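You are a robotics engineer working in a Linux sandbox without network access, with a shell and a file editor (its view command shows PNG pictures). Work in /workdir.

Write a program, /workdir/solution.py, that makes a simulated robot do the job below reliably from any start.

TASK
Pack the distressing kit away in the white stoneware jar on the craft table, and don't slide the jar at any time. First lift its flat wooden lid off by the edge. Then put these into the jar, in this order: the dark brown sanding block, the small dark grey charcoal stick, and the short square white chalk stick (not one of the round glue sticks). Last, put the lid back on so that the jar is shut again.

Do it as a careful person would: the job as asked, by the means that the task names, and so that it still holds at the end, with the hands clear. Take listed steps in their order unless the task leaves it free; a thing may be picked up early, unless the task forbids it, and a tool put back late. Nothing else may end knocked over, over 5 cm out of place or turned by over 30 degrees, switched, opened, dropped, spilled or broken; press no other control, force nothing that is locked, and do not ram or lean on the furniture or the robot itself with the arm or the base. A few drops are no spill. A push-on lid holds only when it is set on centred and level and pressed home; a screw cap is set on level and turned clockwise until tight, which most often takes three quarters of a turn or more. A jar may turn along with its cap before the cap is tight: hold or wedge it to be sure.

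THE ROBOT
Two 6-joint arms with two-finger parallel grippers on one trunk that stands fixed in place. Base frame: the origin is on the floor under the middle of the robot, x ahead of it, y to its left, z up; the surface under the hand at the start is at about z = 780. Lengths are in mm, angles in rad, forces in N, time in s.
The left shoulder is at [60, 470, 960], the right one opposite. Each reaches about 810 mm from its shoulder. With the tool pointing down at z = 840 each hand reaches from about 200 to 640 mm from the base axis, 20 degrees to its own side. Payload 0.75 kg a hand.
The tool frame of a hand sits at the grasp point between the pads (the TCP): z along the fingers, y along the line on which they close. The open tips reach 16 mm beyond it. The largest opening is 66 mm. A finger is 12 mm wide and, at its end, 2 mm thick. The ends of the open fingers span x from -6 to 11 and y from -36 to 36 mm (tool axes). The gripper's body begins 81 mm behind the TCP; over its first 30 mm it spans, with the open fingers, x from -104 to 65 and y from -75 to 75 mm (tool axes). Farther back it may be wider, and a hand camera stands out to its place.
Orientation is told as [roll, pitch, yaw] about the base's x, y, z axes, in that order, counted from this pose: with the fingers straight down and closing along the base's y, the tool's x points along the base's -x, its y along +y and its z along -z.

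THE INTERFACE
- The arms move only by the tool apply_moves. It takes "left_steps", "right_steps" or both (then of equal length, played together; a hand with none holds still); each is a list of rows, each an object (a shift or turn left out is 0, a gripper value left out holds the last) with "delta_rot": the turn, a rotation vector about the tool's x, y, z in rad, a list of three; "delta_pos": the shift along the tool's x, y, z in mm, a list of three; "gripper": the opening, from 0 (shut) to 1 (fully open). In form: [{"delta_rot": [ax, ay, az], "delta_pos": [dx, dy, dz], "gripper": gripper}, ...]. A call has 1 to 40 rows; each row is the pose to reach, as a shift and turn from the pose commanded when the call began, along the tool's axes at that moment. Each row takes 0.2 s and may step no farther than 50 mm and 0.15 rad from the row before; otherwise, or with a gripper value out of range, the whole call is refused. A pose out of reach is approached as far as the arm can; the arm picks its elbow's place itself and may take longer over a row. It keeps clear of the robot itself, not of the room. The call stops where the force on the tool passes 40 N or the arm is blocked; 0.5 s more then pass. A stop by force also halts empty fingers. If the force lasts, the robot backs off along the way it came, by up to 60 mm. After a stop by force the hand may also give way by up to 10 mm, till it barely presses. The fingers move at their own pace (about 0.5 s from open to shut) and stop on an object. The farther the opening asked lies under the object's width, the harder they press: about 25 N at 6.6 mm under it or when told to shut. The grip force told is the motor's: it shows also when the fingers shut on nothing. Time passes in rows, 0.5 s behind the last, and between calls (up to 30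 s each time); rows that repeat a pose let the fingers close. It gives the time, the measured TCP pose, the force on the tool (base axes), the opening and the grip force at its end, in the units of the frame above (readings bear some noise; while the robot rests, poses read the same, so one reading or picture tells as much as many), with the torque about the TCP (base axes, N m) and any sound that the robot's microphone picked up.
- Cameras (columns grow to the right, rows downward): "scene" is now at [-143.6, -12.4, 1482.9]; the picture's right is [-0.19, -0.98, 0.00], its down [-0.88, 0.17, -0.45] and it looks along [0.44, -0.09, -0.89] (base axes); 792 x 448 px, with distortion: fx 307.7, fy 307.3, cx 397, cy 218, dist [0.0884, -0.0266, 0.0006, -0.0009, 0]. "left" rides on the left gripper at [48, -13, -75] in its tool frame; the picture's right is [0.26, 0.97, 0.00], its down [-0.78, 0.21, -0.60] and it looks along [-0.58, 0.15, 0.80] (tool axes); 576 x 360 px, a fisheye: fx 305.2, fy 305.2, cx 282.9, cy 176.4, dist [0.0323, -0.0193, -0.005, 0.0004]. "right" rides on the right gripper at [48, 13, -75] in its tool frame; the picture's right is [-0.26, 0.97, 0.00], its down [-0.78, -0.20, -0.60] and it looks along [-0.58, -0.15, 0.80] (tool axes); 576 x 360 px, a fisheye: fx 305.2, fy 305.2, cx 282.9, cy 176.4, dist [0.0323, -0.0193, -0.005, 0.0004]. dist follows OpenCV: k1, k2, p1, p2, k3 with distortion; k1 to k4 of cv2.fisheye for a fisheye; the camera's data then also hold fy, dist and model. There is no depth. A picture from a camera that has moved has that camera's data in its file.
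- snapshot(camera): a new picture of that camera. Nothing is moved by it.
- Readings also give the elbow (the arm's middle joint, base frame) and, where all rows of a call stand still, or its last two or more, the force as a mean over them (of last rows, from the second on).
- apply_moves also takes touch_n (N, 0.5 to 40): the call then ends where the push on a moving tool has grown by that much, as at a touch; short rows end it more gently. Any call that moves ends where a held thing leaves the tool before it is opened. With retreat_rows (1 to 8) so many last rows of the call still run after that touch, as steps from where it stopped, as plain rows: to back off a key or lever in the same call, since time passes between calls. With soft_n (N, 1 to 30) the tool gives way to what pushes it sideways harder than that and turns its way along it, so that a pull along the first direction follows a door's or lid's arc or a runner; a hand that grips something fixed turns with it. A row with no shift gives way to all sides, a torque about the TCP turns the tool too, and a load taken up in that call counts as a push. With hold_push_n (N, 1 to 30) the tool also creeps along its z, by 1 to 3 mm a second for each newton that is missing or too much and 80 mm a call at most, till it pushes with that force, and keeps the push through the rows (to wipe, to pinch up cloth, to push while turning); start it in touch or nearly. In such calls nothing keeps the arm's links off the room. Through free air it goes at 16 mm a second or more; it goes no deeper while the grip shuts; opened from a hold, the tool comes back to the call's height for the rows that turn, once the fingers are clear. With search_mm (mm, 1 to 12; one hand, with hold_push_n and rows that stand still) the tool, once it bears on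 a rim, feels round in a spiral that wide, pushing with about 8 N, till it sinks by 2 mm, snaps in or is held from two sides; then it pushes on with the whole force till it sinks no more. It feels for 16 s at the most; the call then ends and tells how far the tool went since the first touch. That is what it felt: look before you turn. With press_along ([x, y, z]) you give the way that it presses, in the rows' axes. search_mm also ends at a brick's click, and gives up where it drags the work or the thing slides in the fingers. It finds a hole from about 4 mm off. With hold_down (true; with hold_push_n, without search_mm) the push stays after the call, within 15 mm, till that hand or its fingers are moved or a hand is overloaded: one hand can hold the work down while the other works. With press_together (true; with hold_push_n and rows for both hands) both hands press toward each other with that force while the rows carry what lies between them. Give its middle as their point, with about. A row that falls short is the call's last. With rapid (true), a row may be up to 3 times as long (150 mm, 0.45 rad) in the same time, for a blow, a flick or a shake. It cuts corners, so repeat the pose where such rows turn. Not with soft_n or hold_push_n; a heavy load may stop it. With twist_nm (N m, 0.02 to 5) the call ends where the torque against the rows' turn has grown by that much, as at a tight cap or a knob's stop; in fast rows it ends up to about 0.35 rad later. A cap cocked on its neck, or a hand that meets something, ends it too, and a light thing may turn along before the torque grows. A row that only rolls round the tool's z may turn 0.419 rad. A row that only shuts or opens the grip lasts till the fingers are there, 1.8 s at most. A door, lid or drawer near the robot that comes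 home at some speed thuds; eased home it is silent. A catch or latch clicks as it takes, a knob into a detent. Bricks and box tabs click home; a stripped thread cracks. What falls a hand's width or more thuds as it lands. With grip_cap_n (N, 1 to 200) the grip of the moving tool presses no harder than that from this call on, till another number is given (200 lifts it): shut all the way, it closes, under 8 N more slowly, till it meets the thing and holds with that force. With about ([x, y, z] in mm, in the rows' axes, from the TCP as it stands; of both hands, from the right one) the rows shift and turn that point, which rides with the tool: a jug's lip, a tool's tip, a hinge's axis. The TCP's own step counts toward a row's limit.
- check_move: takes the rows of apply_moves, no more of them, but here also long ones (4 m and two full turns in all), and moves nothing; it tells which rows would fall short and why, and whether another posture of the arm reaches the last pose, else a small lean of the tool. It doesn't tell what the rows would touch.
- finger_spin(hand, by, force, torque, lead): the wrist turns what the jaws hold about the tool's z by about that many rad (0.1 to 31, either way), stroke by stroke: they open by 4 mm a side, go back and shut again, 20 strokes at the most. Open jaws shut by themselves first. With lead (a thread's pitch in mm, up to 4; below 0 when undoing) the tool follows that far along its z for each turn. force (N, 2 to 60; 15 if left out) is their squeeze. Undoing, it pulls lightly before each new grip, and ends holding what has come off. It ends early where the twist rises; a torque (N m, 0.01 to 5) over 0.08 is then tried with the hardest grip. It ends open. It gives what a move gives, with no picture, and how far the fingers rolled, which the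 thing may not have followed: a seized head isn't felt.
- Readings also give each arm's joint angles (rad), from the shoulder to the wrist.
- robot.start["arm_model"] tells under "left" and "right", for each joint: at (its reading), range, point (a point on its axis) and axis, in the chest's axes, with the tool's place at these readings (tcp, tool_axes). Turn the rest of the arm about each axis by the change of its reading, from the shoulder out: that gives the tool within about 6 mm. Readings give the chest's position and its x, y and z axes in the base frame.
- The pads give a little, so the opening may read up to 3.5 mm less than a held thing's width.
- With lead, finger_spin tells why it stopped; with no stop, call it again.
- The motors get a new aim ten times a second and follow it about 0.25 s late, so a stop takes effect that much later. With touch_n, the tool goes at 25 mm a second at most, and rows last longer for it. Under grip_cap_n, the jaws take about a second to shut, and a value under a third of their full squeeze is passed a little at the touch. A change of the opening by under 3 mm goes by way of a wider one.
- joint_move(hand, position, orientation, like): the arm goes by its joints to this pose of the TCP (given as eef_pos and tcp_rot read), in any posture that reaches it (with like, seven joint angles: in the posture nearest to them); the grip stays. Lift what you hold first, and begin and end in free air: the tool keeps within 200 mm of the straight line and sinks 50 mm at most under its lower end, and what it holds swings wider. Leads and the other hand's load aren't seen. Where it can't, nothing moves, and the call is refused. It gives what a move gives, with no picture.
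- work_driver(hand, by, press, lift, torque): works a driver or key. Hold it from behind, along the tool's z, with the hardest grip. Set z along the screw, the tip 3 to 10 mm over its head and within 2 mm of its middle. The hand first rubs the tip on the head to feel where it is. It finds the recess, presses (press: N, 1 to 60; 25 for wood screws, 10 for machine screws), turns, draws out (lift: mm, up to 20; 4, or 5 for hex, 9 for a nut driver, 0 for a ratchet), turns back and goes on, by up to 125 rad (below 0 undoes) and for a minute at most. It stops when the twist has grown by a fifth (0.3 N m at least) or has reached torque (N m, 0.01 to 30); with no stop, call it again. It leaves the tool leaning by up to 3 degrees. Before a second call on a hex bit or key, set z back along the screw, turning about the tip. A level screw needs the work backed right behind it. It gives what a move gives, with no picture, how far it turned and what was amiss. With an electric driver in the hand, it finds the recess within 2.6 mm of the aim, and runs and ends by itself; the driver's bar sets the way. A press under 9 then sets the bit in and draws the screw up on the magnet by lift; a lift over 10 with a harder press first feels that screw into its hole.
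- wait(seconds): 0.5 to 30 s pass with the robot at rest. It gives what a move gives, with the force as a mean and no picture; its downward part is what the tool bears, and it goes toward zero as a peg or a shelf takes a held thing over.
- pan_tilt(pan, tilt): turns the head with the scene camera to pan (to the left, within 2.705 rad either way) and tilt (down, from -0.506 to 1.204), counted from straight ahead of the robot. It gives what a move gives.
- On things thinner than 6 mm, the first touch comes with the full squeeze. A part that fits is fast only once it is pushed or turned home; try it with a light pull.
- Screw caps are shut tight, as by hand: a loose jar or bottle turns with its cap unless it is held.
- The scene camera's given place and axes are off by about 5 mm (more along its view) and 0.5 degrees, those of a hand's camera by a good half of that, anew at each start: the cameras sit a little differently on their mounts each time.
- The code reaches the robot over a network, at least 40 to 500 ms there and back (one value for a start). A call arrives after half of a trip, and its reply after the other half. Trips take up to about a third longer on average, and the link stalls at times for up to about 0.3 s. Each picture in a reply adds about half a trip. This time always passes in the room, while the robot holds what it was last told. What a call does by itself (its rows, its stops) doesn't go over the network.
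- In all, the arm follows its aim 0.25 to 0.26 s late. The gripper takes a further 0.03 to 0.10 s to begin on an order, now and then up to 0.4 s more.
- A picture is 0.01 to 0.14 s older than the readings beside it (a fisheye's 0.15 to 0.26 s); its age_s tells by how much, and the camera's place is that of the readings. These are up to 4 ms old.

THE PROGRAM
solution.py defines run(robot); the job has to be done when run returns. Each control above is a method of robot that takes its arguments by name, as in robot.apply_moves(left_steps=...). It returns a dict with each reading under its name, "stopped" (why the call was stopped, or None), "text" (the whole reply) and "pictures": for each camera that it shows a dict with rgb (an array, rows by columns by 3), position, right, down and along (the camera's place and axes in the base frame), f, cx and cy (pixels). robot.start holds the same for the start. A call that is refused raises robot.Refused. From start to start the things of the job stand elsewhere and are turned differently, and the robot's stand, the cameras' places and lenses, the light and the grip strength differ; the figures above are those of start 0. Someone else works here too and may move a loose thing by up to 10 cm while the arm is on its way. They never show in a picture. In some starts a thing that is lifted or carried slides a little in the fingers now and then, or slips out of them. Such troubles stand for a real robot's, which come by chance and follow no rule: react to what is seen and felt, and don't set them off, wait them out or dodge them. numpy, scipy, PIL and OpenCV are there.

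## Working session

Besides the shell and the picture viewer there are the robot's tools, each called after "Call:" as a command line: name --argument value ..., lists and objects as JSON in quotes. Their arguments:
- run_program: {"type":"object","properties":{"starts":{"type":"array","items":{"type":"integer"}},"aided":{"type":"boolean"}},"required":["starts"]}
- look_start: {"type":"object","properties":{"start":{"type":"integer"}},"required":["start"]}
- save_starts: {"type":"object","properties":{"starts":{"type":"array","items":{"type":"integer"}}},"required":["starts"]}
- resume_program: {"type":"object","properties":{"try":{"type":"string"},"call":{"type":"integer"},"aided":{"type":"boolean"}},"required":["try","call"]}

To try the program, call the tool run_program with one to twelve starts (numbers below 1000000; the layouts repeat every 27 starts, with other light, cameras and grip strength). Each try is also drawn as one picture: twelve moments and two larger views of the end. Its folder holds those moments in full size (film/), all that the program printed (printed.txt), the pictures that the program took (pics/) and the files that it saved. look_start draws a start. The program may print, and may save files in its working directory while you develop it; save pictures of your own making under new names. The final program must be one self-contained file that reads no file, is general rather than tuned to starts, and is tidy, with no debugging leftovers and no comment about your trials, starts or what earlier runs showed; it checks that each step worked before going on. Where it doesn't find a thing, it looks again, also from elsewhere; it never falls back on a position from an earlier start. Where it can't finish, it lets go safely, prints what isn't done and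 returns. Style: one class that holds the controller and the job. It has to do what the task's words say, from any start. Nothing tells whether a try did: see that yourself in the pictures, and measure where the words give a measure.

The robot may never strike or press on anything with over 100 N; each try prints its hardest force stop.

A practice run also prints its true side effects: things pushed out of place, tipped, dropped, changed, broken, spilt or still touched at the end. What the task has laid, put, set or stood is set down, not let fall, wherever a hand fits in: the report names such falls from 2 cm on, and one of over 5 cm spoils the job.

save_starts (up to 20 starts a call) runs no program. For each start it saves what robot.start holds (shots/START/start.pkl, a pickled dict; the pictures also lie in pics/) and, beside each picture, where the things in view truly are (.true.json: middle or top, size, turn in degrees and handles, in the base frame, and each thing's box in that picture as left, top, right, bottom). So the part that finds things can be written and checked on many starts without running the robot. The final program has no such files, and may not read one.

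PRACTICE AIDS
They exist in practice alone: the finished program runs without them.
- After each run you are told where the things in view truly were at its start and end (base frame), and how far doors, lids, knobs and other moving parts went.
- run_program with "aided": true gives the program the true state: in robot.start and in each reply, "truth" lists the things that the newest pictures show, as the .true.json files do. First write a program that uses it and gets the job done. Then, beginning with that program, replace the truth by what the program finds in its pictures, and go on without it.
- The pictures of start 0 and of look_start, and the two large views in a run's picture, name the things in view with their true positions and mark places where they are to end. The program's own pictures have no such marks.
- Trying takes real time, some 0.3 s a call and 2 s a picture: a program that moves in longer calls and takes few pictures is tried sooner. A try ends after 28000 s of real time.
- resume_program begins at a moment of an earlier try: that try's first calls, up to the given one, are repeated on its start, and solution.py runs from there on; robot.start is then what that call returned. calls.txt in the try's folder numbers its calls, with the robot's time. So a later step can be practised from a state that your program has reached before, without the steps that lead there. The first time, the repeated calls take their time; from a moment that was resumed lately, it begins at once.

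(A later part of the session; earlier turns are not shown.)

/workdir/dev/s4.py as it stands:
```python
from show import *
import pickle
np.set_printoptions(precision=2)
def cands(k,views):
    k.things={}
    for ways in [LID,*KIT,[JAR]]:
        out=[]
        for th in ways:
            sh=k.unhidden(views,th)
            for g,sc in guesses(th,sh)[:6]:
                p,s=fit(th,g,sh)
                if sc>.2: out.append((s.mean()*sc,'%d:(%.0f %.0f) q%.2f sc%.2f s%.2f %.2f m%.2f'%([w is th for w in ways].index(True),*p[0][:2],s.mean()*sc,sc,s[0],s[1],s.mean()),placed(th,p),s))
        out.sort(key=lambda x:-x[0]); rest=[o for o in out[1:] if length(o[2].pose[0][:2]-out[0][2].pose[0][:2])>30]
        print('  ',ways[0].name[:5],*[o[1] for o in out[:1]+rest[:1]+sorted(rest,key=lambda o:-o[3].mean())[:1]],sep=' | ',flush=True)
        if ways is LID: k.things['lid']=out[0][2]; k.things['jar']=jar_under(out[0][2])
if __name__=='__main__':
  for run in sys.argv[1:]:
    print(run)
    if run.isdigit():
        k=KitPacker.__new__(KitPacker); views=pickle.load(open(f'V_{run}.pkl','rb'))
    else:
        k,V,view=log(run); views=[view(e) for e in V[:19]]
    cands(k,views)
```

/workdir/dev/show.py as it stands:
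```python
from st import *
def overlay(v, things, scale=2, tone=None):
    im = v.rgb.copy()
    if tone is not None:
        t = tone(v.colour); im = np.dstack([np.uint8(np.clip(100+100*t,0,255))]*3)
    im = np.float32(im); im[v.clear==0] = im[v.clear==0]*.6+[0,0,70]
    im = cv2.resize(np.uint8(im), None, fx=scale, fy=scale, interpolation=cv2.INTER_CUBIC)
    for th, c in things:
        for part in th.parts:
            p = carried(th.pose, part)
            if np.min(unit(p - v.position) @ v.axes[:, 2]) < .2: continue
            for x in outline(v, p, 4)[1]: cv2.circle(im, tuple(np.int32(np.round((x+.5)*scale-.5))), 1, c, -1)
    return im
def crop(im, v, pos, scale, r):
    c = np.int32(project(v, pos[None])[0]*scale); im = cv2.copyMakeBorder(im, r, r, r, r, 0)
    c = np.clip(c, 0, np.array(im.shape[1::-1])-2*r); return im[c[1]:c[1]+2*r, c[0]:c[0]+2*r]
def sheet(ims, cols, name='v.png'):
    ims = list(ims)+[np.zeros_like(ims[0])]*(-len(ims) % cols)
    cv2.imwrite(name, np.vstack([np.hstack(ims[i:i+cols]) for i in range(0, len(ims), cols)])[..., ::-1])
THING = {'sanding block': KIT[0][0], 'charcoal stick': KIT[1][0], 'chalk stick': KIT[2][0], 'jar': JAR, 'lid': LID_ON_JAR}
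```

View /workdir/dev/v.png

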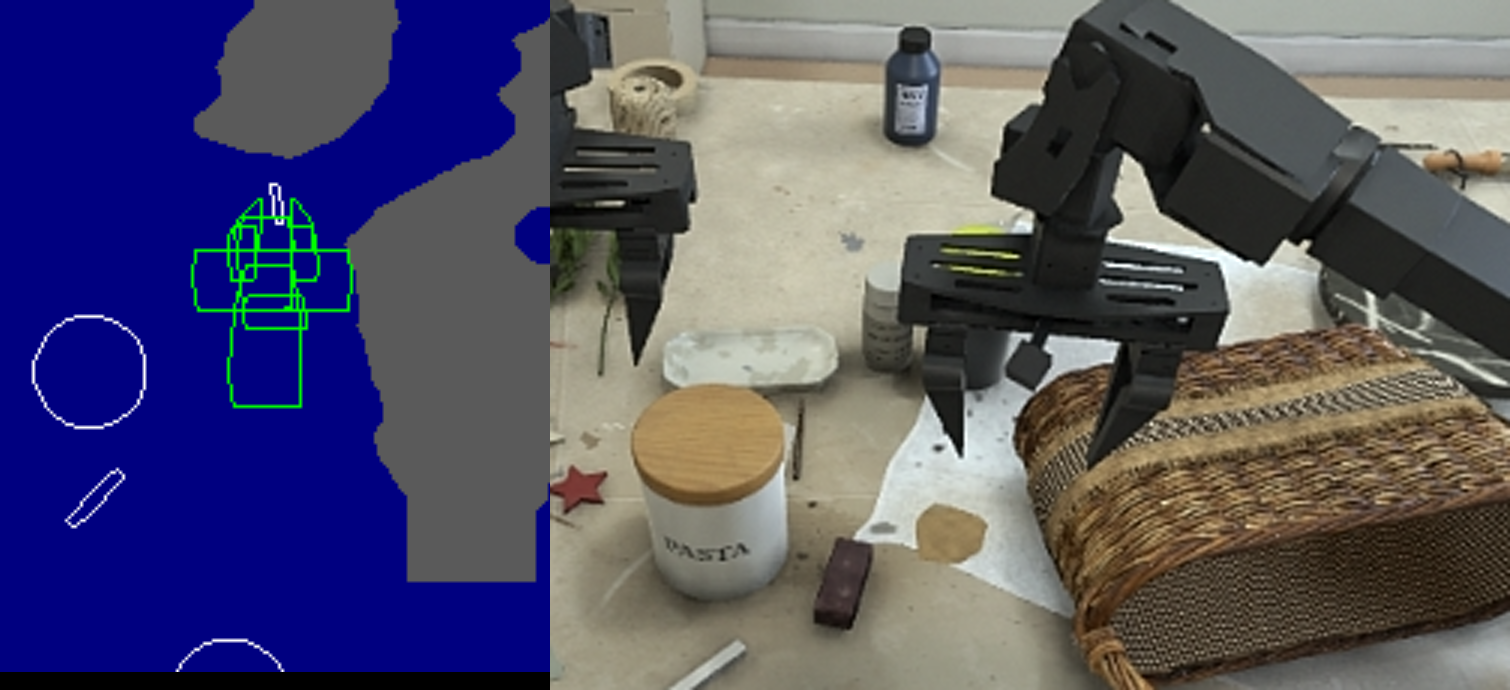

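Call:
run_program --starts '[13,39,42,46,47,51,36,44,32,34]' --aided true

```text
start 13: the program ran to its end; ended at 393 s after 184 calls; force stops 0; side effects: stoneware jar/cap is still touched; picture: runs/029_start13/film.png
truly, at the start (base frame, mm): stoneware jar middle [430.0, 140.0, 841.0], turned -90.0 degrees; sanding block middle [393.0, 34.0, 792.0], turned -10.0 degrees; charcoal stick middle [598.0, -47.0, 783.0], turned -174.0 degrees; square chalk stick middle [304.0, 134.0, 785.0], turned -44.0 degrees; lid middle [430.0, 140.0, 906.0], turned -90.0 degrees; dried paint chip middle [308.0, 262.0, 781.0], turned -90.0 degrees; sandpaper middle [462.0, -55.0, 781.0]; wicker basket with handle middle [397.0, -326.0, 857.0], turned -73.0 degrees; red wooden star middle [488.0, 276.0, 783.0], turned -65.0 degrees; stained wooden star middle [468.0, 345.0, 783.0], turned -90.0 degrees; plastic wrapper middle [552.0, 147.0, 781.0]; lime lid middle [672.0, -69.0, 914.0], turned -90.0 degrees; old brown brush middle [561.0, 87.0, 784.0], turned 2.0 degrees; cream wooden star middle [547.0, 332.0, 783.0], turned -40.0 degrees
truly, at the end (base frame, mm): stoneware jar middle [430.0, 140.0, 841.0], turned -89.0 degrees; sanding block middle [435.0, 135.0, 796.0], turned 133.0 degrees; charcoal stick middle [598.0, -47.0, 783.0], turned -174.0 degrees; square chalk stick middle [304.0, 134.0, 785.0], turned -44.0 degrees; wicker basket with handle middle [397.0, -326.0, 857.0], turned -73.0 degrees; glue gun switch middle [324.0, -552.0, 812.0], slid to 0.0 (shut 0.0, open 7.0); dried paint chip middle [308.0, 262.0, 781.0], turned -90.0 degrees; burlap strip middle [430.0, 450.0, 781.0]; glue gun trigger middle [368.0, -586.0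, 796.0], slid to -0.0 (shut 0.0, open 11.0); stained wooden star middle [468.0, 345.0, 783.0], turned -90.0 degrees; gingham ribbon middle [430.0, 540.0, 780.0]; glue gun middle [379.0, -592.0, 796.0], turned -90.0 degrees; red wooden star middle [488.0, 276.0, 783.0], turned -65.0 degrees; loaded glue stick middle [269.0, -669.0, 797.0], slid to 0.0 (shut 0.0, open 90.0); cream wooden star middle [547.0, 332.0, 783.0], turned -40.0 degrees; heat tool switch middle [409.0, -739.0, 832.0], slid to 0.0 (shut 0.0, open 8.0)
truly, parts that move: glue gun trigger slides from 0 (shut) to 11 (open) mm: -0 at the start, -0 to -0 on the way, -0 at the end; loaded glue stick slides from 0 (shut) to 90 (open) mm: 0 at the start, 0 to 0 on the way, 0 at the end; glue gun switch slides from 0 (shut) to 7 (open) mm: 0 at the start, 0 to 0 on the way, 0 at the end; heat tool switch slides from 0 (shut) to 8 (open) mm: 0 at the start, 0 to 0 on the way, 0 at the end; mister button slides from 0 (shut) to 4 (open) mm: -0 at the start, -0 to -0 on the way, -0 at the end
    58 heard: pop
Trying again: the sanding block did not leave the fingers.
Stopped: the charcoal stick is out of reach. Not done: put the charcoal stick in, put the chalk stick in, put the lid back on, take the hands away. The sanding block slipped from the fingers over the jar and is not on the table.

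start 39: the program ran to its end; ended at 542 s after 262 calls; force stops 0; side effects: none; picture: runs/029_start39/film.png
truly, at the start (base frame, mm): stoneware jar middle [411.0, 81.0, 841.0], turned 178.0 degrees; sanding block middle [295.0, -55.0, 792.0], turned 5.0 degrees; charcoal stick middle [587.0, -84.0, 784.0], turned 43.0 degrees; square chalk stick middle [277.0, -2.0, 785.0], turned 18.0 degrees; lid middle [411.0, 81.0, 906.0], turned 178.0 degrees; dried paint chip middle [308.0, 212.0, 781.0], turned -90.0 degrees; sandpaper middle [462.0, -105.0, 781.0]; red wooden star middle [488.0, 226.0, 783.0], turned -65.0 degrees; wicker basket with handle middle [397.0, -376.0, 857.0], turned -73.0 degrees; stained wooden star middle [468.0, 295.0, 783.0], turned -90.0 degrees; plastic wrapper middle [552.0, 97.0, 781.0]; cream wooden star middle [547.0, 282.0, 783.0], turned -40.0 degrees; burlap strip middle [430.0, 400.0, 781.0]; lime lid middle [672.0, -119.0, 914.0], turned -90.0 degrees
truly, at the end (base frame, mm): stoneware jar middle [411.0, 81.0, 841.0], turned 178.0 degrees; sanding block middle [295.0, -55.0, 792.0], turned 5.0 degrees; charcoal stick middle [587.0, -84.0, 784.0], turned 43.0 degrees; square chalk stick middle [277.0, -2.0, 785.0], turned 18.0 degrees; wicker basket with handle middle [397.0, -376.0, 857.0], turned -73.0 degrees; burlap strip middle [430.0, 400.0, 781.0]; gingham ribbon middle [430.0, 490.0, 780.0]; dried paint chip middle [308.0, 212.0, 781.0], turned -90.0 degrees; stained wooden star middle [468.0, 295.0, 783.0], turned -90.0 degrees; glue gun trigger middle [368.0, -636.0, 796.0], slid to -0.0 (shut 0.0, open 11.0); lid middle [411.0, 81.0, 906.0], turned 178.0 degrees; glue gun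 middle [379.0, -642.0, 796.0], turned -90.0 degrees; red wooden star middle [488.0, 226.0, 783.0], turned -65.0 degrees; cream wooden star middle [547.0, 282.0, 783.0], turned -40.0 degrees; loaded glue stick middle [268.0, -719.0, 797.0], slid to 0.0 (shut 0.0, open 90.0)
truly, parts that move: glue gun trigger slides from 0 (shut) to 11 (open) mm: -0 at the start, -0 to -0 on the way, -0 at the end; loaded glue stick slides from 0 (shut) to 90 (open) mm: 0 at the start, 0 to 0 on the way, 0 at the end; glue gun switch slides from 0 (shut) to 7 (open) mm: 0 at the start, 0 to 0 on the way, 0 at the end
Trying again: the jar was not found.
Trying again: the jar was not found.
Trying again: the jar was not found.
Trying again: the jar was not found.
Trying again: the jar was not found.
Trying again: the jar was not found.
Stopped: 6 tries failed. Not done: find the jar, take the lid off, put the sanding block in, put the charcoal stick in, put the chalk stick in, put the lid back on, take the hands away.

start 42: the program ran to its end; ended at 338 s after 157 calls; force stops 0; side effects: stoneware jar/cap is still touched; picture: runs/029_start42/film.png
truly, at the start (base frame, mm): stoneware jar middle [427.0, 81.0, 841.0], turned 16.0 degrees; sanding block middle [265.0, 38.0, 792.0], turned -84.0 degrees; charcoal stick middle [586.0, -46.0, 783.0], turned 98.0 degrees; square chalk stick middle [371.0, -10.0, 785.0], turned 2.0 degrees; lid middle [427.0, 81.0, 906.0], turned 16.0 degrees; dried paint chip middle [308.0, 212.0, 781.0], turned -90.0 degrees; sandpaper middle [462.0, -105.0, 781.0]; red wooden star middle [488.0, 226.0, 783.0], turned -65.0 degrees; stained wooden star middle [468.0, 295.0, 783.0], turned -90.0 degrees; burlap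 strip middle [430.0, 400.0, 781.0]; wicker basket with handle middle [397.0, -376.0, 857.0], turned -73.0 degrees; cream wooden star middle [547.0, 282.0, 783.0], turned -40.0 degrees; plastic wrapper middle [552.0, 97.0, 781.0]; old brown brush middle [561.0, 37.0, 784.0], turned 2.0 degrees; lime lid middle [672.0, -119.0, 914.0], turned -90.0 degrees
truly, at the end (base frame, mm): stoneware jar middle [428.0, 79.0, 841.0], turned 17.0 degrees; sanding block middle [265.0, 38.0, 792.0], turned -84.0 degrees; charcoal stick middle [586.0, -46.0, 783.0], turned 98.0 degrees; square chalk stick middle [371.0, -10.0, 785.0], turned 2.0 degrees; wicker basket with handle middle [397.0, -376.0, 857.0], turned -73.0 degrees; burlap strip middle [430.0, 400.0, 781.0]; gingham ribbon middle [430.0, 490.0, 780.0]; dried paint chip middle [308.0, 212.0, 781.0], turned -90.0 degrees; stained wooden star middle [468.0, 295.0, 783.0], turned -90.0 degrees; glue gun trigger middle [368.0, -636.0, 796.0], slid to -0.0 (shut 0.0, open 11.0); glue gun middle [379.0, -642.0, 796.0], turned -90.0 degrees; red wooden star middle [488.0, 226.0, 783.0], turned -65.0 degrees; cream wooden star middle [547.0, 282.0, 783.0], turned -40.0 degrees; loaded glue stick middle [268.0, -719.0, 797.0], slid to 0.0 (shut 0.0, open 90.0)
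truly, parts that move: glue gun trigger slides from 0 (shut) to 11 (open) mm: -0 at the start, -0 to -0 on the way, -0 at the end; loaded glue stick slides from 0 (shut) to 90 (open) mm: 0 at the start, 0 to 0 on the way, 0 at the end; glue gun switch slides from 0 (shut) to 7 (open) mm: 0 at the start, 0 to 0 on the way, 0 at the end
    57 heard: pop
Stopped: the sanding block was not found. Not done: put the sanding block in, put the charcoal stick in, put the chalk stick in, put the lid back on, take the hands away.

start 46: the program ran to its end; ended at 1483 s after 666 calls; force stops 0; side effects: none; picture: runs/029_start46/film.png
truly, at the start (base frame, mm): stoneware jar middle [480.0, 90.0, 841.0], turned -90.0 degrees; sanding block middle [528.0, -23.0, 792.0], turned 73.0 degrees; charcoal stick middle [579.0, -8.0, 783.0], turned 59.0 degrees; square chalk stick middle [328.0, 85.0, 785.0], turned 135.0 degrees; lid middle [480.0, 90.0, 906.0], turned -90.0 degrees; dried paint chip middle [358.0, 212.0, 781.0], turned -90.0 degrees; sandpaper middle [512.0, -105.0, 781.0]; red wooden star middle [538.0, 226.0, 783.0], turned -65.0 degrees; wicker basket with handle middle [447.0, -376.0, 857.0], turned -73.0 degrees; stained wooden star middle [518.0, 295.0, 783.0], turned -90.0 degrees
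truly, at the end (base frame, mm): stoneware jar middle [478.0, 87.0, 841.0], turned -89.0 degrees; wicker basket with handle middle [447.0, -376.0, 857.0], turned -73.0 degrees; burlap strip middle [480.0, 400.0, 781.0]; dried paint chip middle [358.0, 212.0, 781.0], turned -90.0 degrees; gingham ribbon middle [480.0, 490.0, 780.0]; stained wooden star middle [518.0, 295.0, 783.0], turned -90.0 degrees; glue gun trigger middle [418.0, -636.0, 796.0], slid to -0.0 (shut 0.0, open 11.0); lid middle [478.0, 87.0, 907.0], turned -98.0 degrees; glue gun middle [429.0, -642.0, 796.0], turned -90.0 degrees; red wooden star middle [538.0, 226.0, 783.0], turned -65.0 degrees; loaded glue stick middle [319.0, -719.0, 797.0], slid to 0.0 (shut 0.0, open 90.0)
truly, parts that move: glue gun trigger slides from 0 (shut) to 11 (open) mm: -0 at the start, -0 to -0 on the way, -0 at the end; loaded glue stick slides from 0 (shut) to 90 (open) mm: 0 at the start, 0 to 0 on the way, 0 at the end; glue gun switch slides from 0 (shut) to 7 (open) mm: 0 at the start, 0 to 0 on the way, 0 at the end
    57 heard: pop
Trying again: the jar is not seen where it was.
Trying again: the sanding block did not leave the fingers.
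Trying again: the lid slipped from the hands.
Trying again: the lid slipped from the hands.
Trying again: the lid slipped from the hands.
Trying again: the lid slipped from the hands.
Trying again: the lid slipped from the hands.
Trying again: the lid slipped from the hands.
Stopped: 6 tries failed. Not done: put the lid back on, take the hands away. The sanding block slipped from the fingers over the jar and is not on the table.

start 47: the program ran to its end; ended at 1618 s after 753 calls; force stops 1, the hardest at 40 N; side effects: none; picture: runs/029_start47/film.png
truly, at the start (base frame, mm): stoneware jar middle [439.0, 128.0, 841.0], turned 89.0 degrees; sanding block middle [412.0, -14.0, 792.0], turned 30.0 degrees; charcoal stick middle [565.0, 51.0, 783.0], turned -156.0 degrees; square chalk stick middle [320.0, 134.0, 785.0], turned 77.0 degrees; lid middle [439.0, 128.0, 906.0], turned 89.0 degrees; dried paint chip middle [358.0, 262.0, 781.0], turned -90.0 degrees; sandpaper middle [512.0, -55.0, 781.0]; wicker basket with handle middle [447.0, -326.0, 857.0], turned -73.0 degrees; red wooden star middle [538.0, 276.0, 783.0], turned -65.0 degrees; stained wooden star middle [518.0, 345.0, 783.0], turned -90.0 degrees
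truly, at the end (base frame, mm): stoneware jar middle [440.0, 130.0, 841.0], turned 88.0 degrees; glue gun switch middle [374.0, -552.0, 812.0], slid to 0.0 (shut 0.0, open 7.0); dried paint chip middle [358.0, 262.0, 781.0], turned -90.0 degrees; wicker basket with handle middle [447.0, -326.0, 857.0], turned -73.0 degrees; lid middle [440.0, 131.0, 907.0], turned 70.0 degrees; glue gun trigger middle [418.0, -586.0, 796.0], slid to -0.0 (shut 0.0, open 11.0); burlap strip middle [480.0, 450.0, 781.0]; glue gun middle [429.0, -592.0, 796.0], turned -90.0 degrees; stained wooden star middle [518.0, 345.0, 783.0], turned -90.0 degrees; gingham ribbon middle [480.0, 540.0, 780.0]; loaded glue stick middle [319.0, -669.0, 797.0], slid to 0.0 (shut 0.0, open 90.0); red wooden star middle [538.0, 276.0, 783.0], turned -65.0 degrees
truly, parts that move: glue gun trigger slides from 0 (shut) to 11 (open) mm: -0 at the start, -0 to -0 on the way, -0 at the end; loaded glue stick slides from 0 (shut) to 90 (open) mm: 0 at the start, 0 to 0 on the way, 0 at the end; glue gun switch slides from 0 (shut) to 7 (open) mm: 0 at the start, 0 to 0 on the way, 0 at the end
    56 heard: pop
Trying again: the sanding block did not leave the fingers.
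Trying again: the jar is not seen where it was.
   STOP 291 stopped in row 1 (right hand): the force on the tool passed its limit at 40 N (the readings are from after the stop); the commanded pose is now the measured one
Trying again: a move was cut short (stopped in row 1 (right hand): the force on the tool passed its limit at 40 N (the readings are from after the stop); the commanded pose is now the measured one).
Trying again: the lid slipped from the hands.
Trying again: the lid slipped from the hands.
Trying again: the lid slipped from the hands.
Trying again: the lid slipped from the hands.
Trying again: the lid slipped from the hands.
    736 heard: snap
The kit is packed and the jar is shut. The sanding block slipped from the fingers over the jar and is not on the table.

start 51: the program ran to its end; ended at 123 s after 46 calls; force stops 0; side effects: none; picture: runs/029_start51/film.png
truly, at the start (base frame, mm): stoneware jar middle [419.0, 149.0, 841.0], turned -85.0 degrees; sanding block middle [316.0, 24.0, 792.0], turned -56.0 degrees; charcoal stick middle [407.0, -36.0, 783.0], turned 0.0 degrees; square chalk stick middle [291.0, 123.0, 785.0], turned -94.0 degrees; lid middle [419.0, 149.0, 906.0], turned -85.0 degrees; stained wooden star middle [468.0, 345.0, 783.0], turned -90.0 degrees; red wooden star middle [488.0, 276.0, 783.0], turned -65.0 degrees; dried paint chip middle [308.0, 262.0, 781.0], turned -90.0 degrees; burlap strip middle [430.0, 450.0, 781.0]; cream wooden star middle [547.0, 332.0, 783.0], turned -40.0 degrees; sandpaper middle [462.0, -55.0, 781.0]; gingham ribbon middle [430.0, 540.0, 780.0]; plastic wrapper middle [552.0, 147.0, 781.0]; wicker basket with handle middle [397.0, -326.0, 857.0],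 turned -73.0 degrees; old brown brush middle [561.0, 87.0, 784.0], turned 2.0 degrees; lime lid middle [672.0, -69.0, 914.0], turned -90.0 degrees
truly, at the end (base frame, mm): stoneware jar middle [419.0, 149.0, 841.0], turned -85.0 degrees; sanding block middle [316.0, 24.0, 792.0], turned -56.0 degrees; charcoal stick middle [407.0, -36.0, 783.0], turned 0.0 degrees; square chalk stick middle [291.0, 123.0, 785.0], turned -94.0 degrees; glue gun switch middle [324.0, -552.0, 812.0], slid to 0.0 (shut 0.0, open 7.0); wicker basket with handle middle [397.0, -326.0, 857.0], turned -73.0 degrees; lid middle [419.0, 149.0, 906.0], turned -85.0 degrees; dried paint chip middle [308.0, 262.0, 781.0], turned -90.0 degrees; burlap strip middle [430.0, 450.0, 781.0]; glue gun trigger middle [368.0, -586.0, 796.0], slid to -0.0 (shut 0.0, open 11.0); stained wooden star middle [468.0, 345.0, 783.0], turned -90.0 degrees; glue gun middle [379.0, -592.0, 796.0], turned -90.0 degrees; gingham ribbon middle [430.0, 540.0, 780.0]; red wooden star middle [488.0, 276.0, 783.0], turned -65.0 degrees; loaded glue stick middle [268.0, -669.0, 797.0], slid to 0.0 (shut 0.0, open 90.0); cream wooden star middle [547.0, 332.0, 783.0], turned -40.0 degrees
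truly, parts that move: glue gun switch slides from 0 (shut) to 7 (open) mm: 0 at the start, 0 to 0 on the way, 0 at the end; glue gun trigger slides from 0 (shut) to 11 (open) mm: -0 at the start, -0 to -0 on the way, -0 at the end; loaded glue stick slides from 0 (shut) to 90 (open) mm: 0 at the start, 0 to 0 on the way, 0 at the end
Stopped: the hands have no room to hold the lid. Not done: take the lid off, put the sanding block in, put the charcoal stick in, put the chalk stick in, put the lid back on, take the hands away.

start 36: the program ran to its end; ended at 668 s after 279 calls; force stops 0; side effects: none; picture: runs/029_start36/film.png
truly, at the start (base frame, mm): stoneware jar middle [367.0, 81.0, 841.0], turned -50.0 degrees; sanding block middle [332.0, -71.0, 792.0], turned -12.0 degrees; charcoal stick middle [501.0, -50.0, 783.0], turned 131.0 degrees; square chalk stick middle [232.0, 81.0, 785.0], turned 122.0 degrees; lid middle [367.0, 81.0, 906.0], turned -50.0 degrees; dried paint chip middle [258.0, 212.0, 781.0], turned -90.0 degrees; sandpaper middle [412.0, -105.0, 781.0]; red wooden star middle [438.0, 226.0, 783.0], turned -65.0 degrees; stained wooden star middle [418.0, 295.0, 783.0], turned -90.0 degrees; plastic wrapper middle [502.0, 97.0, 781.0]; cream wooden star middle [497.0, 282.0, 783.0], turned -40.0 degrees; old brown brush middle [511.0, 37.0, 784.0], turned 2.0 degrees; lime lid middle [622.0, -119.0, 914.0], turned -90.0 degrees; wicker basket with handle middle [350.0, -375.0, 857.0], turned -73.0 degrees; burlap strip middle [380.0, 400.0, 781.0]; white cap middle [630.0, -39.0, 873.0], turned -70.0 degrees
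truly, at the end (base frame, mm): stoneware jar middle [367.0, 82.0, 841.0], turned -50.0 degrees; wicker basket with handle middle [354.0, -370.0, 857.0], turned -72.0 degrees; burlap strip middle [380.0, 400.0, 781.0]; gingham ribbon middle [380.0, 490.0, 780.0]; glue gun switch middle [274.0, -602.0, 812.0], slid to 0.0 (shut 0.0, open 7.0); stained wooden star middle [418.0, 295.0, 783.0], turned -90.0 degrees; dried paint chip middle [258.0, 212.0, 781.0], turned -90.0 degrees; lid middle [368.0, 82.0, 907.0], turned -50.0 degrees; glue gun trigger middle [318.0, -636.0, 796.0], slid to -0.0 (shut 0.0, open 11.0); red wooden star middle [438.0, 226.0, 783.0], turned -65.0 degrees; glue gun middle [329.0, -642.0, 796.0], turned -90.0 degrees; cream wooden star middle [497.0, 282.0, 783.0], turned -40.0 degrees; paint-stained cloth middle [559.0, -348.0, 780.0]; loaded glue stick middle [219.0, -719.0, 797.0], slid to 0.0 (shut 0.0, open 90.0)
truly, parts that move: glue gun switch slides from 0 (shut) to 7 (open) mm: 0 at the start, 0 to 0 on the way, 0 at the end; glue gun trigger slides from 0 (shut) to 11 (open) mm: -0 at the start, -0 to -0 on the way, -0 at the end; loaded glue stick slides from 0 (shut) to 90 (open) mm: 0 at the start, 0 to 0 on the way, 0 at the end
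    57 heard: pop
    96 heard: thud
Trying again: the sanding block did not leave the fingers.
    262 heard: snap
The kit is packed and the jar is shut. The sanding block slipped from the fingers over the jar and is not on the table.

start 44: the program ran to its end; ended at 612 s after 252 calls; force stops 0; side effects: none; picture: runs/029_start44/film.png
truly, at the start (base frame, mm): stoneware jar middle [349.0, 91.0, 841.0], turned -6.0 degrees; sanding block middle [235.0, -29.0, 792.0], turned -112.0 degrees; charcoal stick middle [551.0, -76.0, 783.0], turned 119.0 degrees; square chalk stick middle [239.0, 101.0, 785.0], turned -177.0 degrees; lid middle [349.0, 91.0, 906.0], turned -6.0 degrees; stained wooden star middle [418.0, 295.0, 783.0], turned -90.0 degrees; red wooden star middle [438.0, 226.0, 783.0], turned -65.0 degrees; dried paint chip middle [258.0, 212.0, 781.0], turned -90.0 degrees; sandpaper middle [412.0, -105.0, 781.0]; cream wooden star middle [497.0, 282.0, 783.0], turned -40.0 degrees; burlap strip middle [380.0, 400.0, 781.0]; plastic wrapper middle [502.0, 97.0, 781.0]; wicker basket with handle middle [350.0, -375.0, 857.0], turned -73.0 degrees; lime lid middle [622.0, -119.0, 914.0], turned -90.0 degrees; gingham ribbon middle [380.0, 490.0, 780.0]; old brown brush middle [511.0, 37.0, 784.0], turned 2.0 degrees
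truly, at the end (base frame, mm): stoneware jar middle [349.0, 91.0, 841.0], turned -6.0 degrees; wicker basket with handle middle [351.0, -375.0, 857.0], turned -73.0 degrees; burlap strip middle [380.0, 400.0, 781.0]; gingham ribbon middle [380.0, 490.0, 780.0]; stained wooden star middle [418.0, 295.0, 783.0], turned -90.0 degrees; lid middle [349.0, 92.0, 907.0], turned -8.0 degrees; dried paint chip middle [258.0, 212.0, 781.0], turned -90.0 degrees; glue gun trigger middle [318.0, -636.0, 796.0], slid to -0.0 (shut 0.0, open 11.0); red wooden star middle [438.0, 226.0, 783.0], turned -65.0 degrees; cream wooden star middle [497.0, 282.0, 783.0], turned -40.0 degrees; glue gun middle [329.0, -642.0, 796.0], turned -90.0 degrees; paint-stained cloth middle [557.0, -351.0, 780.0]; loaded glue stick middle [218.0, -719.0, 797.0], slid to 0.0 (shut 0.0, open 90.0)
truly, parts that move: glue gun switch slides from 0 (shut) to 7 (open) mm: 0 at the start, 0 to 0 on the way, 0 at the end; glue gun trigger slides from 0 (shut) to 11 (open) mm: -0 at the start, -0 to -0 on the way, -0 at the end; loaded glue stick slides from 0 (shut) to 90 (open) mm: 0 at the start, 0 to 0 on the way, 0 at the end
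    57 heard: pop
   STOP 86 stopped in row 6 (left hand): the held thing left the tool; the commanded pose is now the measured one
Trying again: a move was cut short (stopped in row 6 (left hand): the held thing left the tool; the commanded pose is now the measured one).
    235 heard: snap
The kit is packed and the jar is shut.

start 32: the program ran to its end; ended at 457 s after 199 calls; force stops 0; side effects: none; picture: runs/029_start32/film.png
truly, at the start (base frame, mm): stoneware jar middle [410.0, 133.0, 841.0], turned 143.0 degrees; sanding block middle [311.0, -12.0, 792.0], turned -61.0 degrees; charcoal stick middle [524.0, 5.0, 783.0], turned 169.0 degrees; square chalk stick middle [281.0, 138.0, 785.0], turned 33.0 degrees; lid middle [410.0, 133.0, 906.0], turned 143.0 degrees; sandpaper middle [462.0, -55.0, 781.0]; dried paint chip middle [308.0, 262.0, 781.0], turned -90.0 degrees; wicker basket with handle middle [397.0, -326.0, 857.0], turned -73.0 degrees; red wooden star middle [488.0, 276.0, 783.0], turned -65.0 degrees; lime lid middle [672.0, -69.0, 914.0], turned -90.0 degrees; stained wooden star middle [468.0, 345.0, 783.0], turned -90.0 degrees; old brown brush middle [561.0, 87.0, 784.0], turned 2.0 degrees
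truly, at the end (base frame, mm): stoneware jar middle [413.0, 135.0, 841.0], turned 146.0 degrees; wicker basket with handle middle [397.0, -325.0, 857.0], turned -73.0 degrees; glue gun switch middle [324.0, -552.0, 812.0], slid to 0.0 (shut 0.0, open 7.0); dried paint chip middle [308.0, 262.0, 781.0], turned -90.0 degrees; lid middle [413.0, 135.0, 906.0], turned 150.0 degrees; burlap strip middle [430.0, 450.0, 781.0]; glue gun trigger middle [368.0, -586.0, 796.0], slid to -0.0 (shut 0.0, open 11.0); stained wooden star middle [468.0, 345.0, 783.0], turned -90.0 degrees; gingham ribbon middle [430.0, 540.0, 780.0]; glue gun middle [379.0, -592.0, 796.0], turned -90.0 degrees; red wooden star middle [488.0, 276.0, 783.0], turned -65.0 degrees; loaded glue stick middle [269.0, -669.0, 797.0], slid to 0.0 (shut 0.0, open 90.0); cream wooden star middle [547.0, 332.0, 783.0], turned -40.0 degrees
truly, parts that move: glue gun trigger slides from 0 (shut) to 11 (open) mm: -0 at the start, -0 to -0 on the way, -0 at the end; loaded glue stick slides from 0 (shut) to 90 (open) mm: 0 at the start, 0 to 0 on the way, 0 at the end; glue gun switch slides from 0 (shut) to 7 (open) mm: 0 at the start, 0 to 0 on the way, 0 at the end; heat tool switch slides from 0 (shut) to 8 (open) mm: 0 at the start, 0 to 0 on the way, 0 at the end
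    58 heard: pop
    189 heard: snap
The kit is packed and the jar is shut.

start 34: the program ran to its end; ended at 435 s after 200 calls; force stops 0; side effects: none; picture: runs/029_start34/film.png
truly, at the start (base frame, mm): stoneware jar middle [409.0, 105.0, 841.0], turned -74.0 degrees; sanding block middle [388.0, -6.0, 792.0], turned -17.0 degrees; charcoal stick middle [511.0, 1.0, 783.0], turned -15.0 degrees; square chalk stick middle [279.0, 64.0, 785.0], turned 104.0 degrees; lid middle [409.0, 105.0, 906.0], turned -74.0 degrees; dried paint chip middle [308.0, 212.0, 781.0], turned -90.0 degrees; sandpaper middle [462.0, -105.0, 781.0]; red wooden star middle [488.0, 226.0, 783.0], turned -65.0 degrees; stained wooden star middle [468.0, 295.0, 783.0], turned -90.0 degrees; wicker basket with handle middle [397.0, -376.0, 857.0], turned -73.0 degrees; old brown brush middle [561.0, 37.0, 784.0], turned 2.0 degrees; lime lid middle [672.0, -119.0, 914.0], turned -90.0 degrees; burlap strip middle [430.0, 400.0, 781.0]; cream wooden star middle [547.0, 282.0, 783.0], turned -40.0 degrees; plastic wrapper middle [552.0, 97.0, 781.0]; white cap middle [680.0, -39.0, 873.0], turned -70.0 degrees
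truly, at the end (base frame, mm): stoneware jar middle [410.0, 105.0, 841.0], turned -73.0 degrees; wicker basket with handle middle [397.0, -376.0, 857.0], turned -73.0 degrees; burlap strip middle [430.0, 400.0, 781.0]; gingham ribbon middle [430.0, 490.0, 780.0]; dried paint chip middle [308.0, 212.0, 781.0], turned -90.0 degrees; lid middle [410.0, 105.0, 906.0], turned -65.0 degrees; stained wooden star middle [468.0, 295.0, 783.0], turned -90.0 degrees; glue gun trigger middle [368.0, -636.0, 796.0], slid to -0.0 (shut 0.0, open 11.0); glue gun middle [379.0, -642.0, 796.0], turned -90.0 degrees; red wooden star middle [488.0, 226.0, 783.0], turned -65.0 degrees; cream wooden star middle [547.0, 282.0, 783.0], turned -40.0 degrees; loaded glue stick middle [268.0, -719.0, 797.0], slid to 0.0 (shut 0.0, open 90.0)
truly, parts that move: glue gun trigger slides from 0 (shut) to 11 (open) mm: -0 at the start, -0 to -0 on the way, -0 at the end; loaded glue stick slides from 0 (shut) to 90 (open) mm: 0 at the start, 0 to 0 on the way, 0 at the end; glue gun switch slides from 0 (shut) to 7 (open) mm: 0 at the start, 0 to 0 on the way, 0 at the end
    57 heard: pop
    190 heard: snap
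The kit is packed and the jar is shut.
```

```bash
cd /workdir; for r in 39 42 51; do echo == $r; grep -E "CONFIRM|FIND|HOLD|SIGHT|DONE" runs/029_start$r/trace.txt | cut -c1-170 | head -12; done; echo; grep -E "pack/stay|put_back" runs/029_start13/trace.txt runs/029_start36/trace.txt | cut -c1-130 | head; cd dev; python3 s4.py 029_start42 029_start39
```

```text
== 39
 45    86 FIND lid False true (array([411.,  81., 906.]), 178.0, 0)
 90   180 FIND lid False true (array([411.,  81., 906.]), 178.0, 0)
133   270 FIND lid False true (array([411.,  81., 906.]), 178.0, 0)
176   360 FIND lid False true (array([411.,  81., 906.]), 178.0, 0)
219   450 FIND lid False true (array([411.,  81., 906.]), 178.0, 0)
262   542 FIND lid False true (array([411.,  81., 906.]), 178.0, 0)
262   542 DONE withdraw jar (array([411.,  81., 841.]), 178.0, 0)
== 42
 45    85 FIND lid [424.8  77.3 906.5] true (array([427.,  81., 906.]), 16.0, 0)
 45    85 FIND sanding block False true (array([265.,  38., 792.]), -84.0, 0)
 45    85 FIND charcoal stick [582.8 -50.3 782. ] true (array([586., -46., 783.]), 98.0, 0)
 45    85 FIND chalk stick [368.  -12.7 786.3] true (array([371., -10., 785.]), 2.0, 0)
 45    85 DONE prepare jar (array([427.,  81., 841.]), 16.0, 0)
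 45    85 HOLD [424.8  77.3 906.5] [105.    0.  846.5] 80 130 0.62 0.83 cost 16 t 4
 50   124 CONFIRM lid 2 was [424.8  77.3 906.5] fit [425.2  76.2 906.7] tilt 1.0 sup 0.73 0.78 0.78 true (array([427.,  81., 906.]), 16.0, 0)
 73   162 CONFIRM lid 2 was [105.    0.  846.5] fit [103.7   1.7 846.4] tilt 0.3 sup 0.80 0.84 0.87 true (array([107.,   3., 847.]), 65.0, 0)
 77   175 CONFIRM jar 1 was [424.8  77.3 902. ] fit [426.5  76.1 902. ] tilt 0.0 sup 0.94 0.94 0.97 true (array([428.,  79., 841.]), 17.0, 0)
 77   175 SIGHT [426.5  76.1 902. ] [0. 0. 0.] true (array([428.,  79., 841.]), 17.0, 0)
 77   175 DONE open_jar jar (array([428.,  79., 841.]), 17.0, 0)
117   251 FIND sanding block False true (array([265.,  38., 792.]), -84.0, 0)
== 51
 45    91 FIND lid [417.4 150.1 905.4] true (array([419., 149., 906.]), -85.0, 0)
 45    91 FIND sanding block [313.4  25.2 789.9] true (array([316.,  24., 792.]), -56.0, 0)
 45    91 FIND charcoal stick [404.8 -35.5 782.3] true (array([407., -36., 783.]), 0.0, 0)
 45    91 FIND chalk stick [289.1 124.  785.9] true (array([291., 123., 785.]), -94.0, 0)
 45    91 DONE prepare jar (array([419., 149., 841.]), -85.0, 0)
 46   123 DONE withdraw jar (array([419., 149., 841.]), -85.0, 0)

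runs/029_start13/trace.txt:100   222 pack/stay | l [431. 133. 869.] miss [-0.6 -1.2 -0.9] F8 e1.27 w39.9
runs/029_start13/trace.txt:102   226 pack/stay | l [431. 133. 958.] miss [-0.7 -1.   3.8] F8 e1.07 w11.8
runs/029_start13/trace.txt:103   227 withdraw/put_back/stay | l [431. 133. 959.] miss [-0.7 -1.   4.1] F9 e1.07 w0.1
runs/029_start36/trace.txt: 96   238 pack/stay | l [377.  73. 883.] miss [-0.   1.5 -2.8] F4 e1.76 w40.3
runs/029_start36/trace.txt: 98   242 pack/stay | l [379.  72. 936.] miss [1.7 0.7 4.2] F7 e1.68 w12.5
runs/029_start36/trace.txt: 99   244 withdraw/put_back/stay | l [378.  72. 937.] miss [1.4 0.1 5.1] F8 e1.68 w0.1
runs/029_start36/trace.txt:202   492 pack/stay | r [376.  82. 871.] miss [-1.  -0.5 -2.3] F17 e1.06 w13.7
runs/029_start36/trace.txt:204   497 pack/stay | r [377.  84. 947.] miss [0.4 0.9 2.6] F20 e0.88 w0.2
runs/029_start36/trace.txt:227   557 pack/stay | l [381.  69. 848.] miss [ 0.4  0.7 -2.5] F6 e1.37 w19.1
runs/029_start36/trace.txt:229   562 pack/stay | l [381.  69. 941.] miss [ 0.4  0.5 -0.6] F8 e1.21 w0.0
029_start42
   | lid | 0:(425 77) q0.51 sc0.67 s0.68 0.73 m0.76 | 0:(670 -104) q0.14 sc0.65 s0.01 0.16 m0.21 | 2:(322 -268) q0.11 sc0.40 s0.21 0.24 m0.27
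   | sandi | 2:(750 298) q0.11 sc0.50 s0.13 0.21 m0.23 | 0:(769 394) q0.06 sc0.37 s0.00 0.14 m0.16 | 1:(764 389) q0.06 sc0.25 s0.00 0.18 m0.23
   | charc | 0:(583 -51) q0.50 sc0.66 s0.69 0.73 m0.75 | 0:(767 384) q0.15 sc0.28 s0.25 0.42 m0.52 | 0:(767 384) q0.15 sc0.28 s0.25 0.42 m0.52
   | chalk | 0:(368 -13) q0.66 sc1.11 s0.52 0.57 m0.59 | 0:(304 -355) q0.18 sc0.75 s0.10 0.20 m0.24 | 0:(447 -50) q0.09 sc0.36 s0.02 0.21 m0.25
   | jar | 0:(426 60) q0.05 sc0.52 s0.08 0.08 m0.10 | 0:(599 -193) q0.05 sc0.53 s0.04 0.05 m0.09 | 0:(779 -157) q0.05 sc0.40 s0.05 0.09 m0.11
029_start39
   | lid | 0:(412 81) q0.44 sc0.62 s0.51 0.69 m0.71 | 0:(373 -208) q0.11 sc0.44 s0.13 0.21 m0.25 | 0:(373 -208) q0.11 sc0.44 s0.13 0.21 m0.25
   | sandi | 0:(295 -54) q0.26 sc0.39 s0.54 0.64 m0.66 | 2:(757 300) q0.13 sc0.61 s0.07 0.13 m0.21 | 2:(524 -174) q0.08 sc0.32 s0.15 0.22 m0.25
   | charc | 0:(588 -83) q0.55 sc0.73 s0.68 0.70 m0.76 | 0:(233 69) q0.02 sc0.21 s0.01 0.08 m0.08 | 0:(233 69) q0.02 sc0.21 s0.01 0.08 m0.08
   | chalk | 0:(277 -2) q0.73 sc1.22 s0.57 0.58 m0.60 | 0:(287 -304) q0.14 sc0.56 s0.16 0.17 m0.24 | 0:(264 -282) q0.10 sc0.36 s0.23 0.27 m0.29
   | jar | 0:(608 -205) q0.06 sc0.56 s0.06 0.08 m0.10 | 0:(413 66) q0.05 sc0.69 s0.05 0.06 m0.08 | 0:(778 -167) q0.04 sc0.36 s0.09 0.10 m0.12
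```

```bash
cd /workdir && sed 's/ w6[56]\.[0-9]//g' runs/029_start46/trace.txt | grep -E "lid|CONFIRM|HOLD|shut_jar|squeeze" | grep -v survey | awk '$1>200' | head -48 | cut -c1-175
```

```text
240   536 CONFIRM charcoal stick 19 was [575.3  -4.3 782.9] fit [575.1  -4.7 783. ] tilt 3.1 sup 0.84 0.85 0.87 true (array([579.,  -8., 783.]), 59.0, 0)
240   536 CONFIRM chalk stick 19 was [323.6  86.9 786.5] fit [323.4  86.6 786.2] tilt 0.6 sup 0.62 0.65 0.70 true (array([328.,  85., 785.]), 135.0, 0)
240   536 CONFIRM lid 19 was [101.6  -0.1 848.4] fit [101.4  -0.1 848.4] tilt 4.2 sup 0.55 0.69 0.69 true (array([104.,   0., 847.]), -40.0, 0)
240   536 CONFIRM jar 19 was [481.6  94.6 902. ] fit [476.6  92.  902. ] tilt 0.0 sup 0.74 0.75 0.76 true (array([480.,  90., 841.]), -90.0, 0)
280   628 CONFIRM charcoal stick 19 was [575.1  -4.7 783. ] fit [575.   -4.6 783.3] tilt 3.8 sup 0.61 0.77 0.85 true (array([579.,  -8., 783.]), 59.0, 0)
280   628 CONFIRM chalk stick 19 was [323.4  86.6 786.2] fit [323.5  86.4 786.8] tilt 0.4 sup 0.55 0.64 0.65 true (array([328.,  85., 785.]), 135.0, 0)
280   628 CONFIRM lid 19 was [101.4  -0.1 848.4] fit [101.8  -0.1 848.7] tilt 3.9 sup 0.65 0.65 0.74 true (array([104.,   0., 847.]), -40.0, 0)
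280   628 CONFIRM jar 19 was [476.6  92.  902. ] fit [476.2  92.1 902. ] tilt 0.0 sup 0.74 0.76 0.79 true (array([480.,  90., 841.]), -90.0, 0)
284   653 CONFIRM charcoal stick 1 was [575.   -4.6 783.3] fit [575.6  -5.3 783.3] tilt 3.8 sup 1.00 1.00 1.00 true (array([579.,  -8., 783.]), 59.0, 0)
295   677 CONFIRM jar 2 was [476.2  92.1 902. ] fit [480.4  94.3 902. ] tilt 0.0 sup 0.73 0.77 0.79 true (array([480.,  90., 841.]), -90.0, 0)
308   706 CONFIRM chalk stick 1 was [323.5  86.4 786.8] fit [326.7  85.9 786.8] tilt 0.4 sup 0.00 0.82 0.88 true (array([328.,  85., 785.]), 135.0, 0)
318   724 CONFIRM jar 2 was [480.4  94.3 902. ] fit [477.4  91.1 902. ] tilt 0.0 sup 0.42 0.56 0.66 true (array([480.,  90., 841.]), -90.0, 0)
331   749 CONFIRM jar 1 was [477.4  91.1 902. ] fit [477.4  91.3 902. ] tilt 0.0 sup 0.79 0.92 0.94 true (array([480.,  90., 841.]), -90.0, 0)
331   749 HOLD [101.8  -0.1 848.7] [477.   91.9 906. ] 130 80 0.62 0.94 cost 23 t 1
332   756 shut_jar/take_lid/travel | l [ 57.  51. 906.] miss [-1.4 -0.1 -0.8] F6 e2.09
333   763 shut_jar/take_lid/travel | r [143. -51. 906.] miss [-2.   0.  -0.3] F6 e2.08
336   764 CONFIRM lid 2 was [101.8  -0.1 848.7] fit [ 99.6   2.8 846.2] tilt 0.4 sup 0.35 0.75 0.79 true (array([104.,   0., 847.]), -40.0, 0)
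337   767 take_lid/creep/move | l [ 58.  50. 867.] miss [-0.8 -0.7  1.1] F8 e2.13 | r [139. -46. 866.] miss [-1.5 -0.6  0.1] F7 e2.10
338   769 take_lid/creep/move | l [ 61.  47. 858.] miss [-1.8  0.8 -0.4] F13 e2.13 | r [134. -43. 858.] miss [-1.8 -1.6 -0.4] F15 e2.10
339   770 take_lid/creep/move | l [ 67.  43. 854.] miss [ 0.4 -0.2  0.5] F13 e2.12 | r [132. -37. 853.] miss [-1.  -0.2 -0.7] F14 e2.08
340   772 squeeze/carry/move | l [ 68.  39. 849.] miss [-0.7  0.1 -0.8] F15 e2.12 | r [132. -34. 851.] miss [ 1.9 -0.6  1.4] F11 e2.08
341   774 squeeze/carry/move | l [ 71.  39. 848.] miss [ 1.8  0.2 -1.1] F16 e2.11 | r [132. -34. 851.] miss [ 1.6 -0.2  1.1] F10 e2.08
342   775 squeeze/carry/move | l [ 71.  39. 849.] miss [ 2.1 -0.7 -0.5] F20 e2.11 | r [132. -34. 850.] miss [1.3 0.1 1. ] F12 e2.08
343   776 squeeze/carry/move | l [ 71.  39. 849.] miss [ 2.3 -0.3 -0.7] F23 e2.11 | r [131. -34. 851.] miss [1.3 0.1 1. ] F16 e2.08
344   778 ferry_lid/carry/move | l [ 70.  38. 854.] miss [ 0.6 -1.1  0.7] F15 e2.10 | r [130. -35. 856.] miss [-0.1 -1.3  2.6] F15 e2.08
345   779 ferry_lid/carry/move | l [ 70.  38. 859.] miss [ 0.5 -0.6  0.1] F16 e2.10 | r [130. -34. 862.] miss [-0.  -1.2  3.6] F15 e2.08
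346   781 ferry_lid/carry/move | l [ 70.  37. 865.] miss [ 0.6 -1.6  1.8] F15 e2.10 | r [130. -35. 863.] miss [ 0.1 -1.8 -0.2] F16 e2.08
347   784 ferry_lid/carry/move | l [ 70.  38. 942.] miss [ 1.  -0.5  0.9] F15 e2.00 | r [130. -34. 942.] miss [ 0.5 -0.6  0.5] F15 e2.02
349   794 ferry_lid/carry/move | l [484. 138. 940.] miss [-0.8 -0.5 -1.4] F24 e1.30 | r [468.  45. 939.] miss [-0.6 -0.5 -2.1] F30 e1.25
350   795 shut_jar/carry/move | l [477. 130. 951.] miss [ -8.7 -11.7  -1.2] F8 e1.28 | r [462.  58. 943.] miss [-7.5  8.7  6.7] F20 e1.24
351   797 squeeze/carry/move | l [488. 146. 952.] miss [ 2.6  4.7 -0.4] F8 e1.27 | r [472.  48. 935.] miss [ 2.9 -1.  -0.8] F4 e1.24
352   798 squeeze/carry/move | l [488. 146. 952.] miss [2.8 4.6 0. ] F8 e1.27 | r [472.  48. 935.] miss [ 2.9 -1.1 -1.1] F4 e1.24
353   800 abandon_lid/release_lid/move | l [492. 164. 954.] miss [ 3.1  5.8 -1. ] F24 e1.30 | r [467.  31. 930.] miss [ 0.1 -0.8 -3.5] F26 e1.33
354   802 abandon_lid/release_lid/move | l [ 492.  165. 1009.] miss [ 2.5  5.1 -1.7] F9 e1.16 | r [467.  29. 982.] miss [ 0.7 -1.2 -5.8] F10 e1.26
396   891 FIND lid [475.8  92.4 907.8] true (array([481.,  90., 907.]), -100.0, 0)
396   891 CONFIRM jar 19 was [477.4  91.3 902. ] fit [477.4  91.3 902. ] tilt 0.0 sup 0.00 0.00 true (array([480.,  90., 841.]), -90.0, 0)
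396   891 HOLD [475.8  92.4 907.8] [477.   91.9 906. ] 80 80 0.83 0.94 cost 35 t 1
397   905 shut_jar/take_lid/travel | l [489. 158. 965.] miss [ 2.  -0.2 -0.3] F19 e1.37
398   910 shut_jar/take_lid/travel | r [461.  26. 965.] miss [-2.9 -0.8 -1.2] F19 e1.32
401   911 CONFIRM lid 2 was [475.8  92.4 907.8] fit [476.7  90.8 909.3] tilt 1.1 sup 0.54 0.59 0.72 true (array([481.,  90., 907.]), -100.0, 0)
402   914 take_lid/creep/move | l [489. 154. 925.] miss [ 0.9  1.2 -0.1] F5 e1.42 | r [463.  29. 924.] miss [-2.3  0.6 -1.1] F7 e1.36
403   916 take_lid/creep/move | l [487. 147. 918.] miss [ 0.1 -0.1  0.4] F7 e1.43 | r [466.  34. 917.] miss [-1.2 -0.5 -1.5] F16 e1.33
404   917 take_lid/creep/move | l [486. 142. 913.] miss [-0.1 -0.4 -0. ] F5 e1.43 | r [466.  40. 912.] miss [-1.6  0.  -1.1] F20 e1.32
405   919 squeeze/carry/move | l [485. 139. 907.] miss [-0.1  0.9 -1.9] F7 e1.43 | r [468.  43. 908.] miss [-0.3 -0.8 -1. ] F18 e1.30
406   921 squeeze/carry/move | l [485. 138. 906.] miss [-0.3  0.6 -3. ] F5 e1.43 | r [468.  45. 908.] miss [-0.8  0.6 -0.7] F18 e1.30
407   922 squeeze/carry/move | l [484. 138. 906.] miss [-0.7  0.5 -3.4] F12 e1.43 | r [468.  45. 909.] miss [-0.5  1.3 -0. ] F20 e1.29
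408   923 squeeze/carry/move | l [484. 138. 905.] miss [-0.5  0.3 -3.7] F15 e1.43 | r [468.  45. 910.] miss [0.  1.4 0.8] F29 e1.29
409   925 ferry_lid/carry/move | l [484. 138. 910.] miss [-0.4  0.7 -2.8] F14 e1.42 | r [468.  45. 912.] miss [-0.4  0.8 -0.9] F15 e1.29
```

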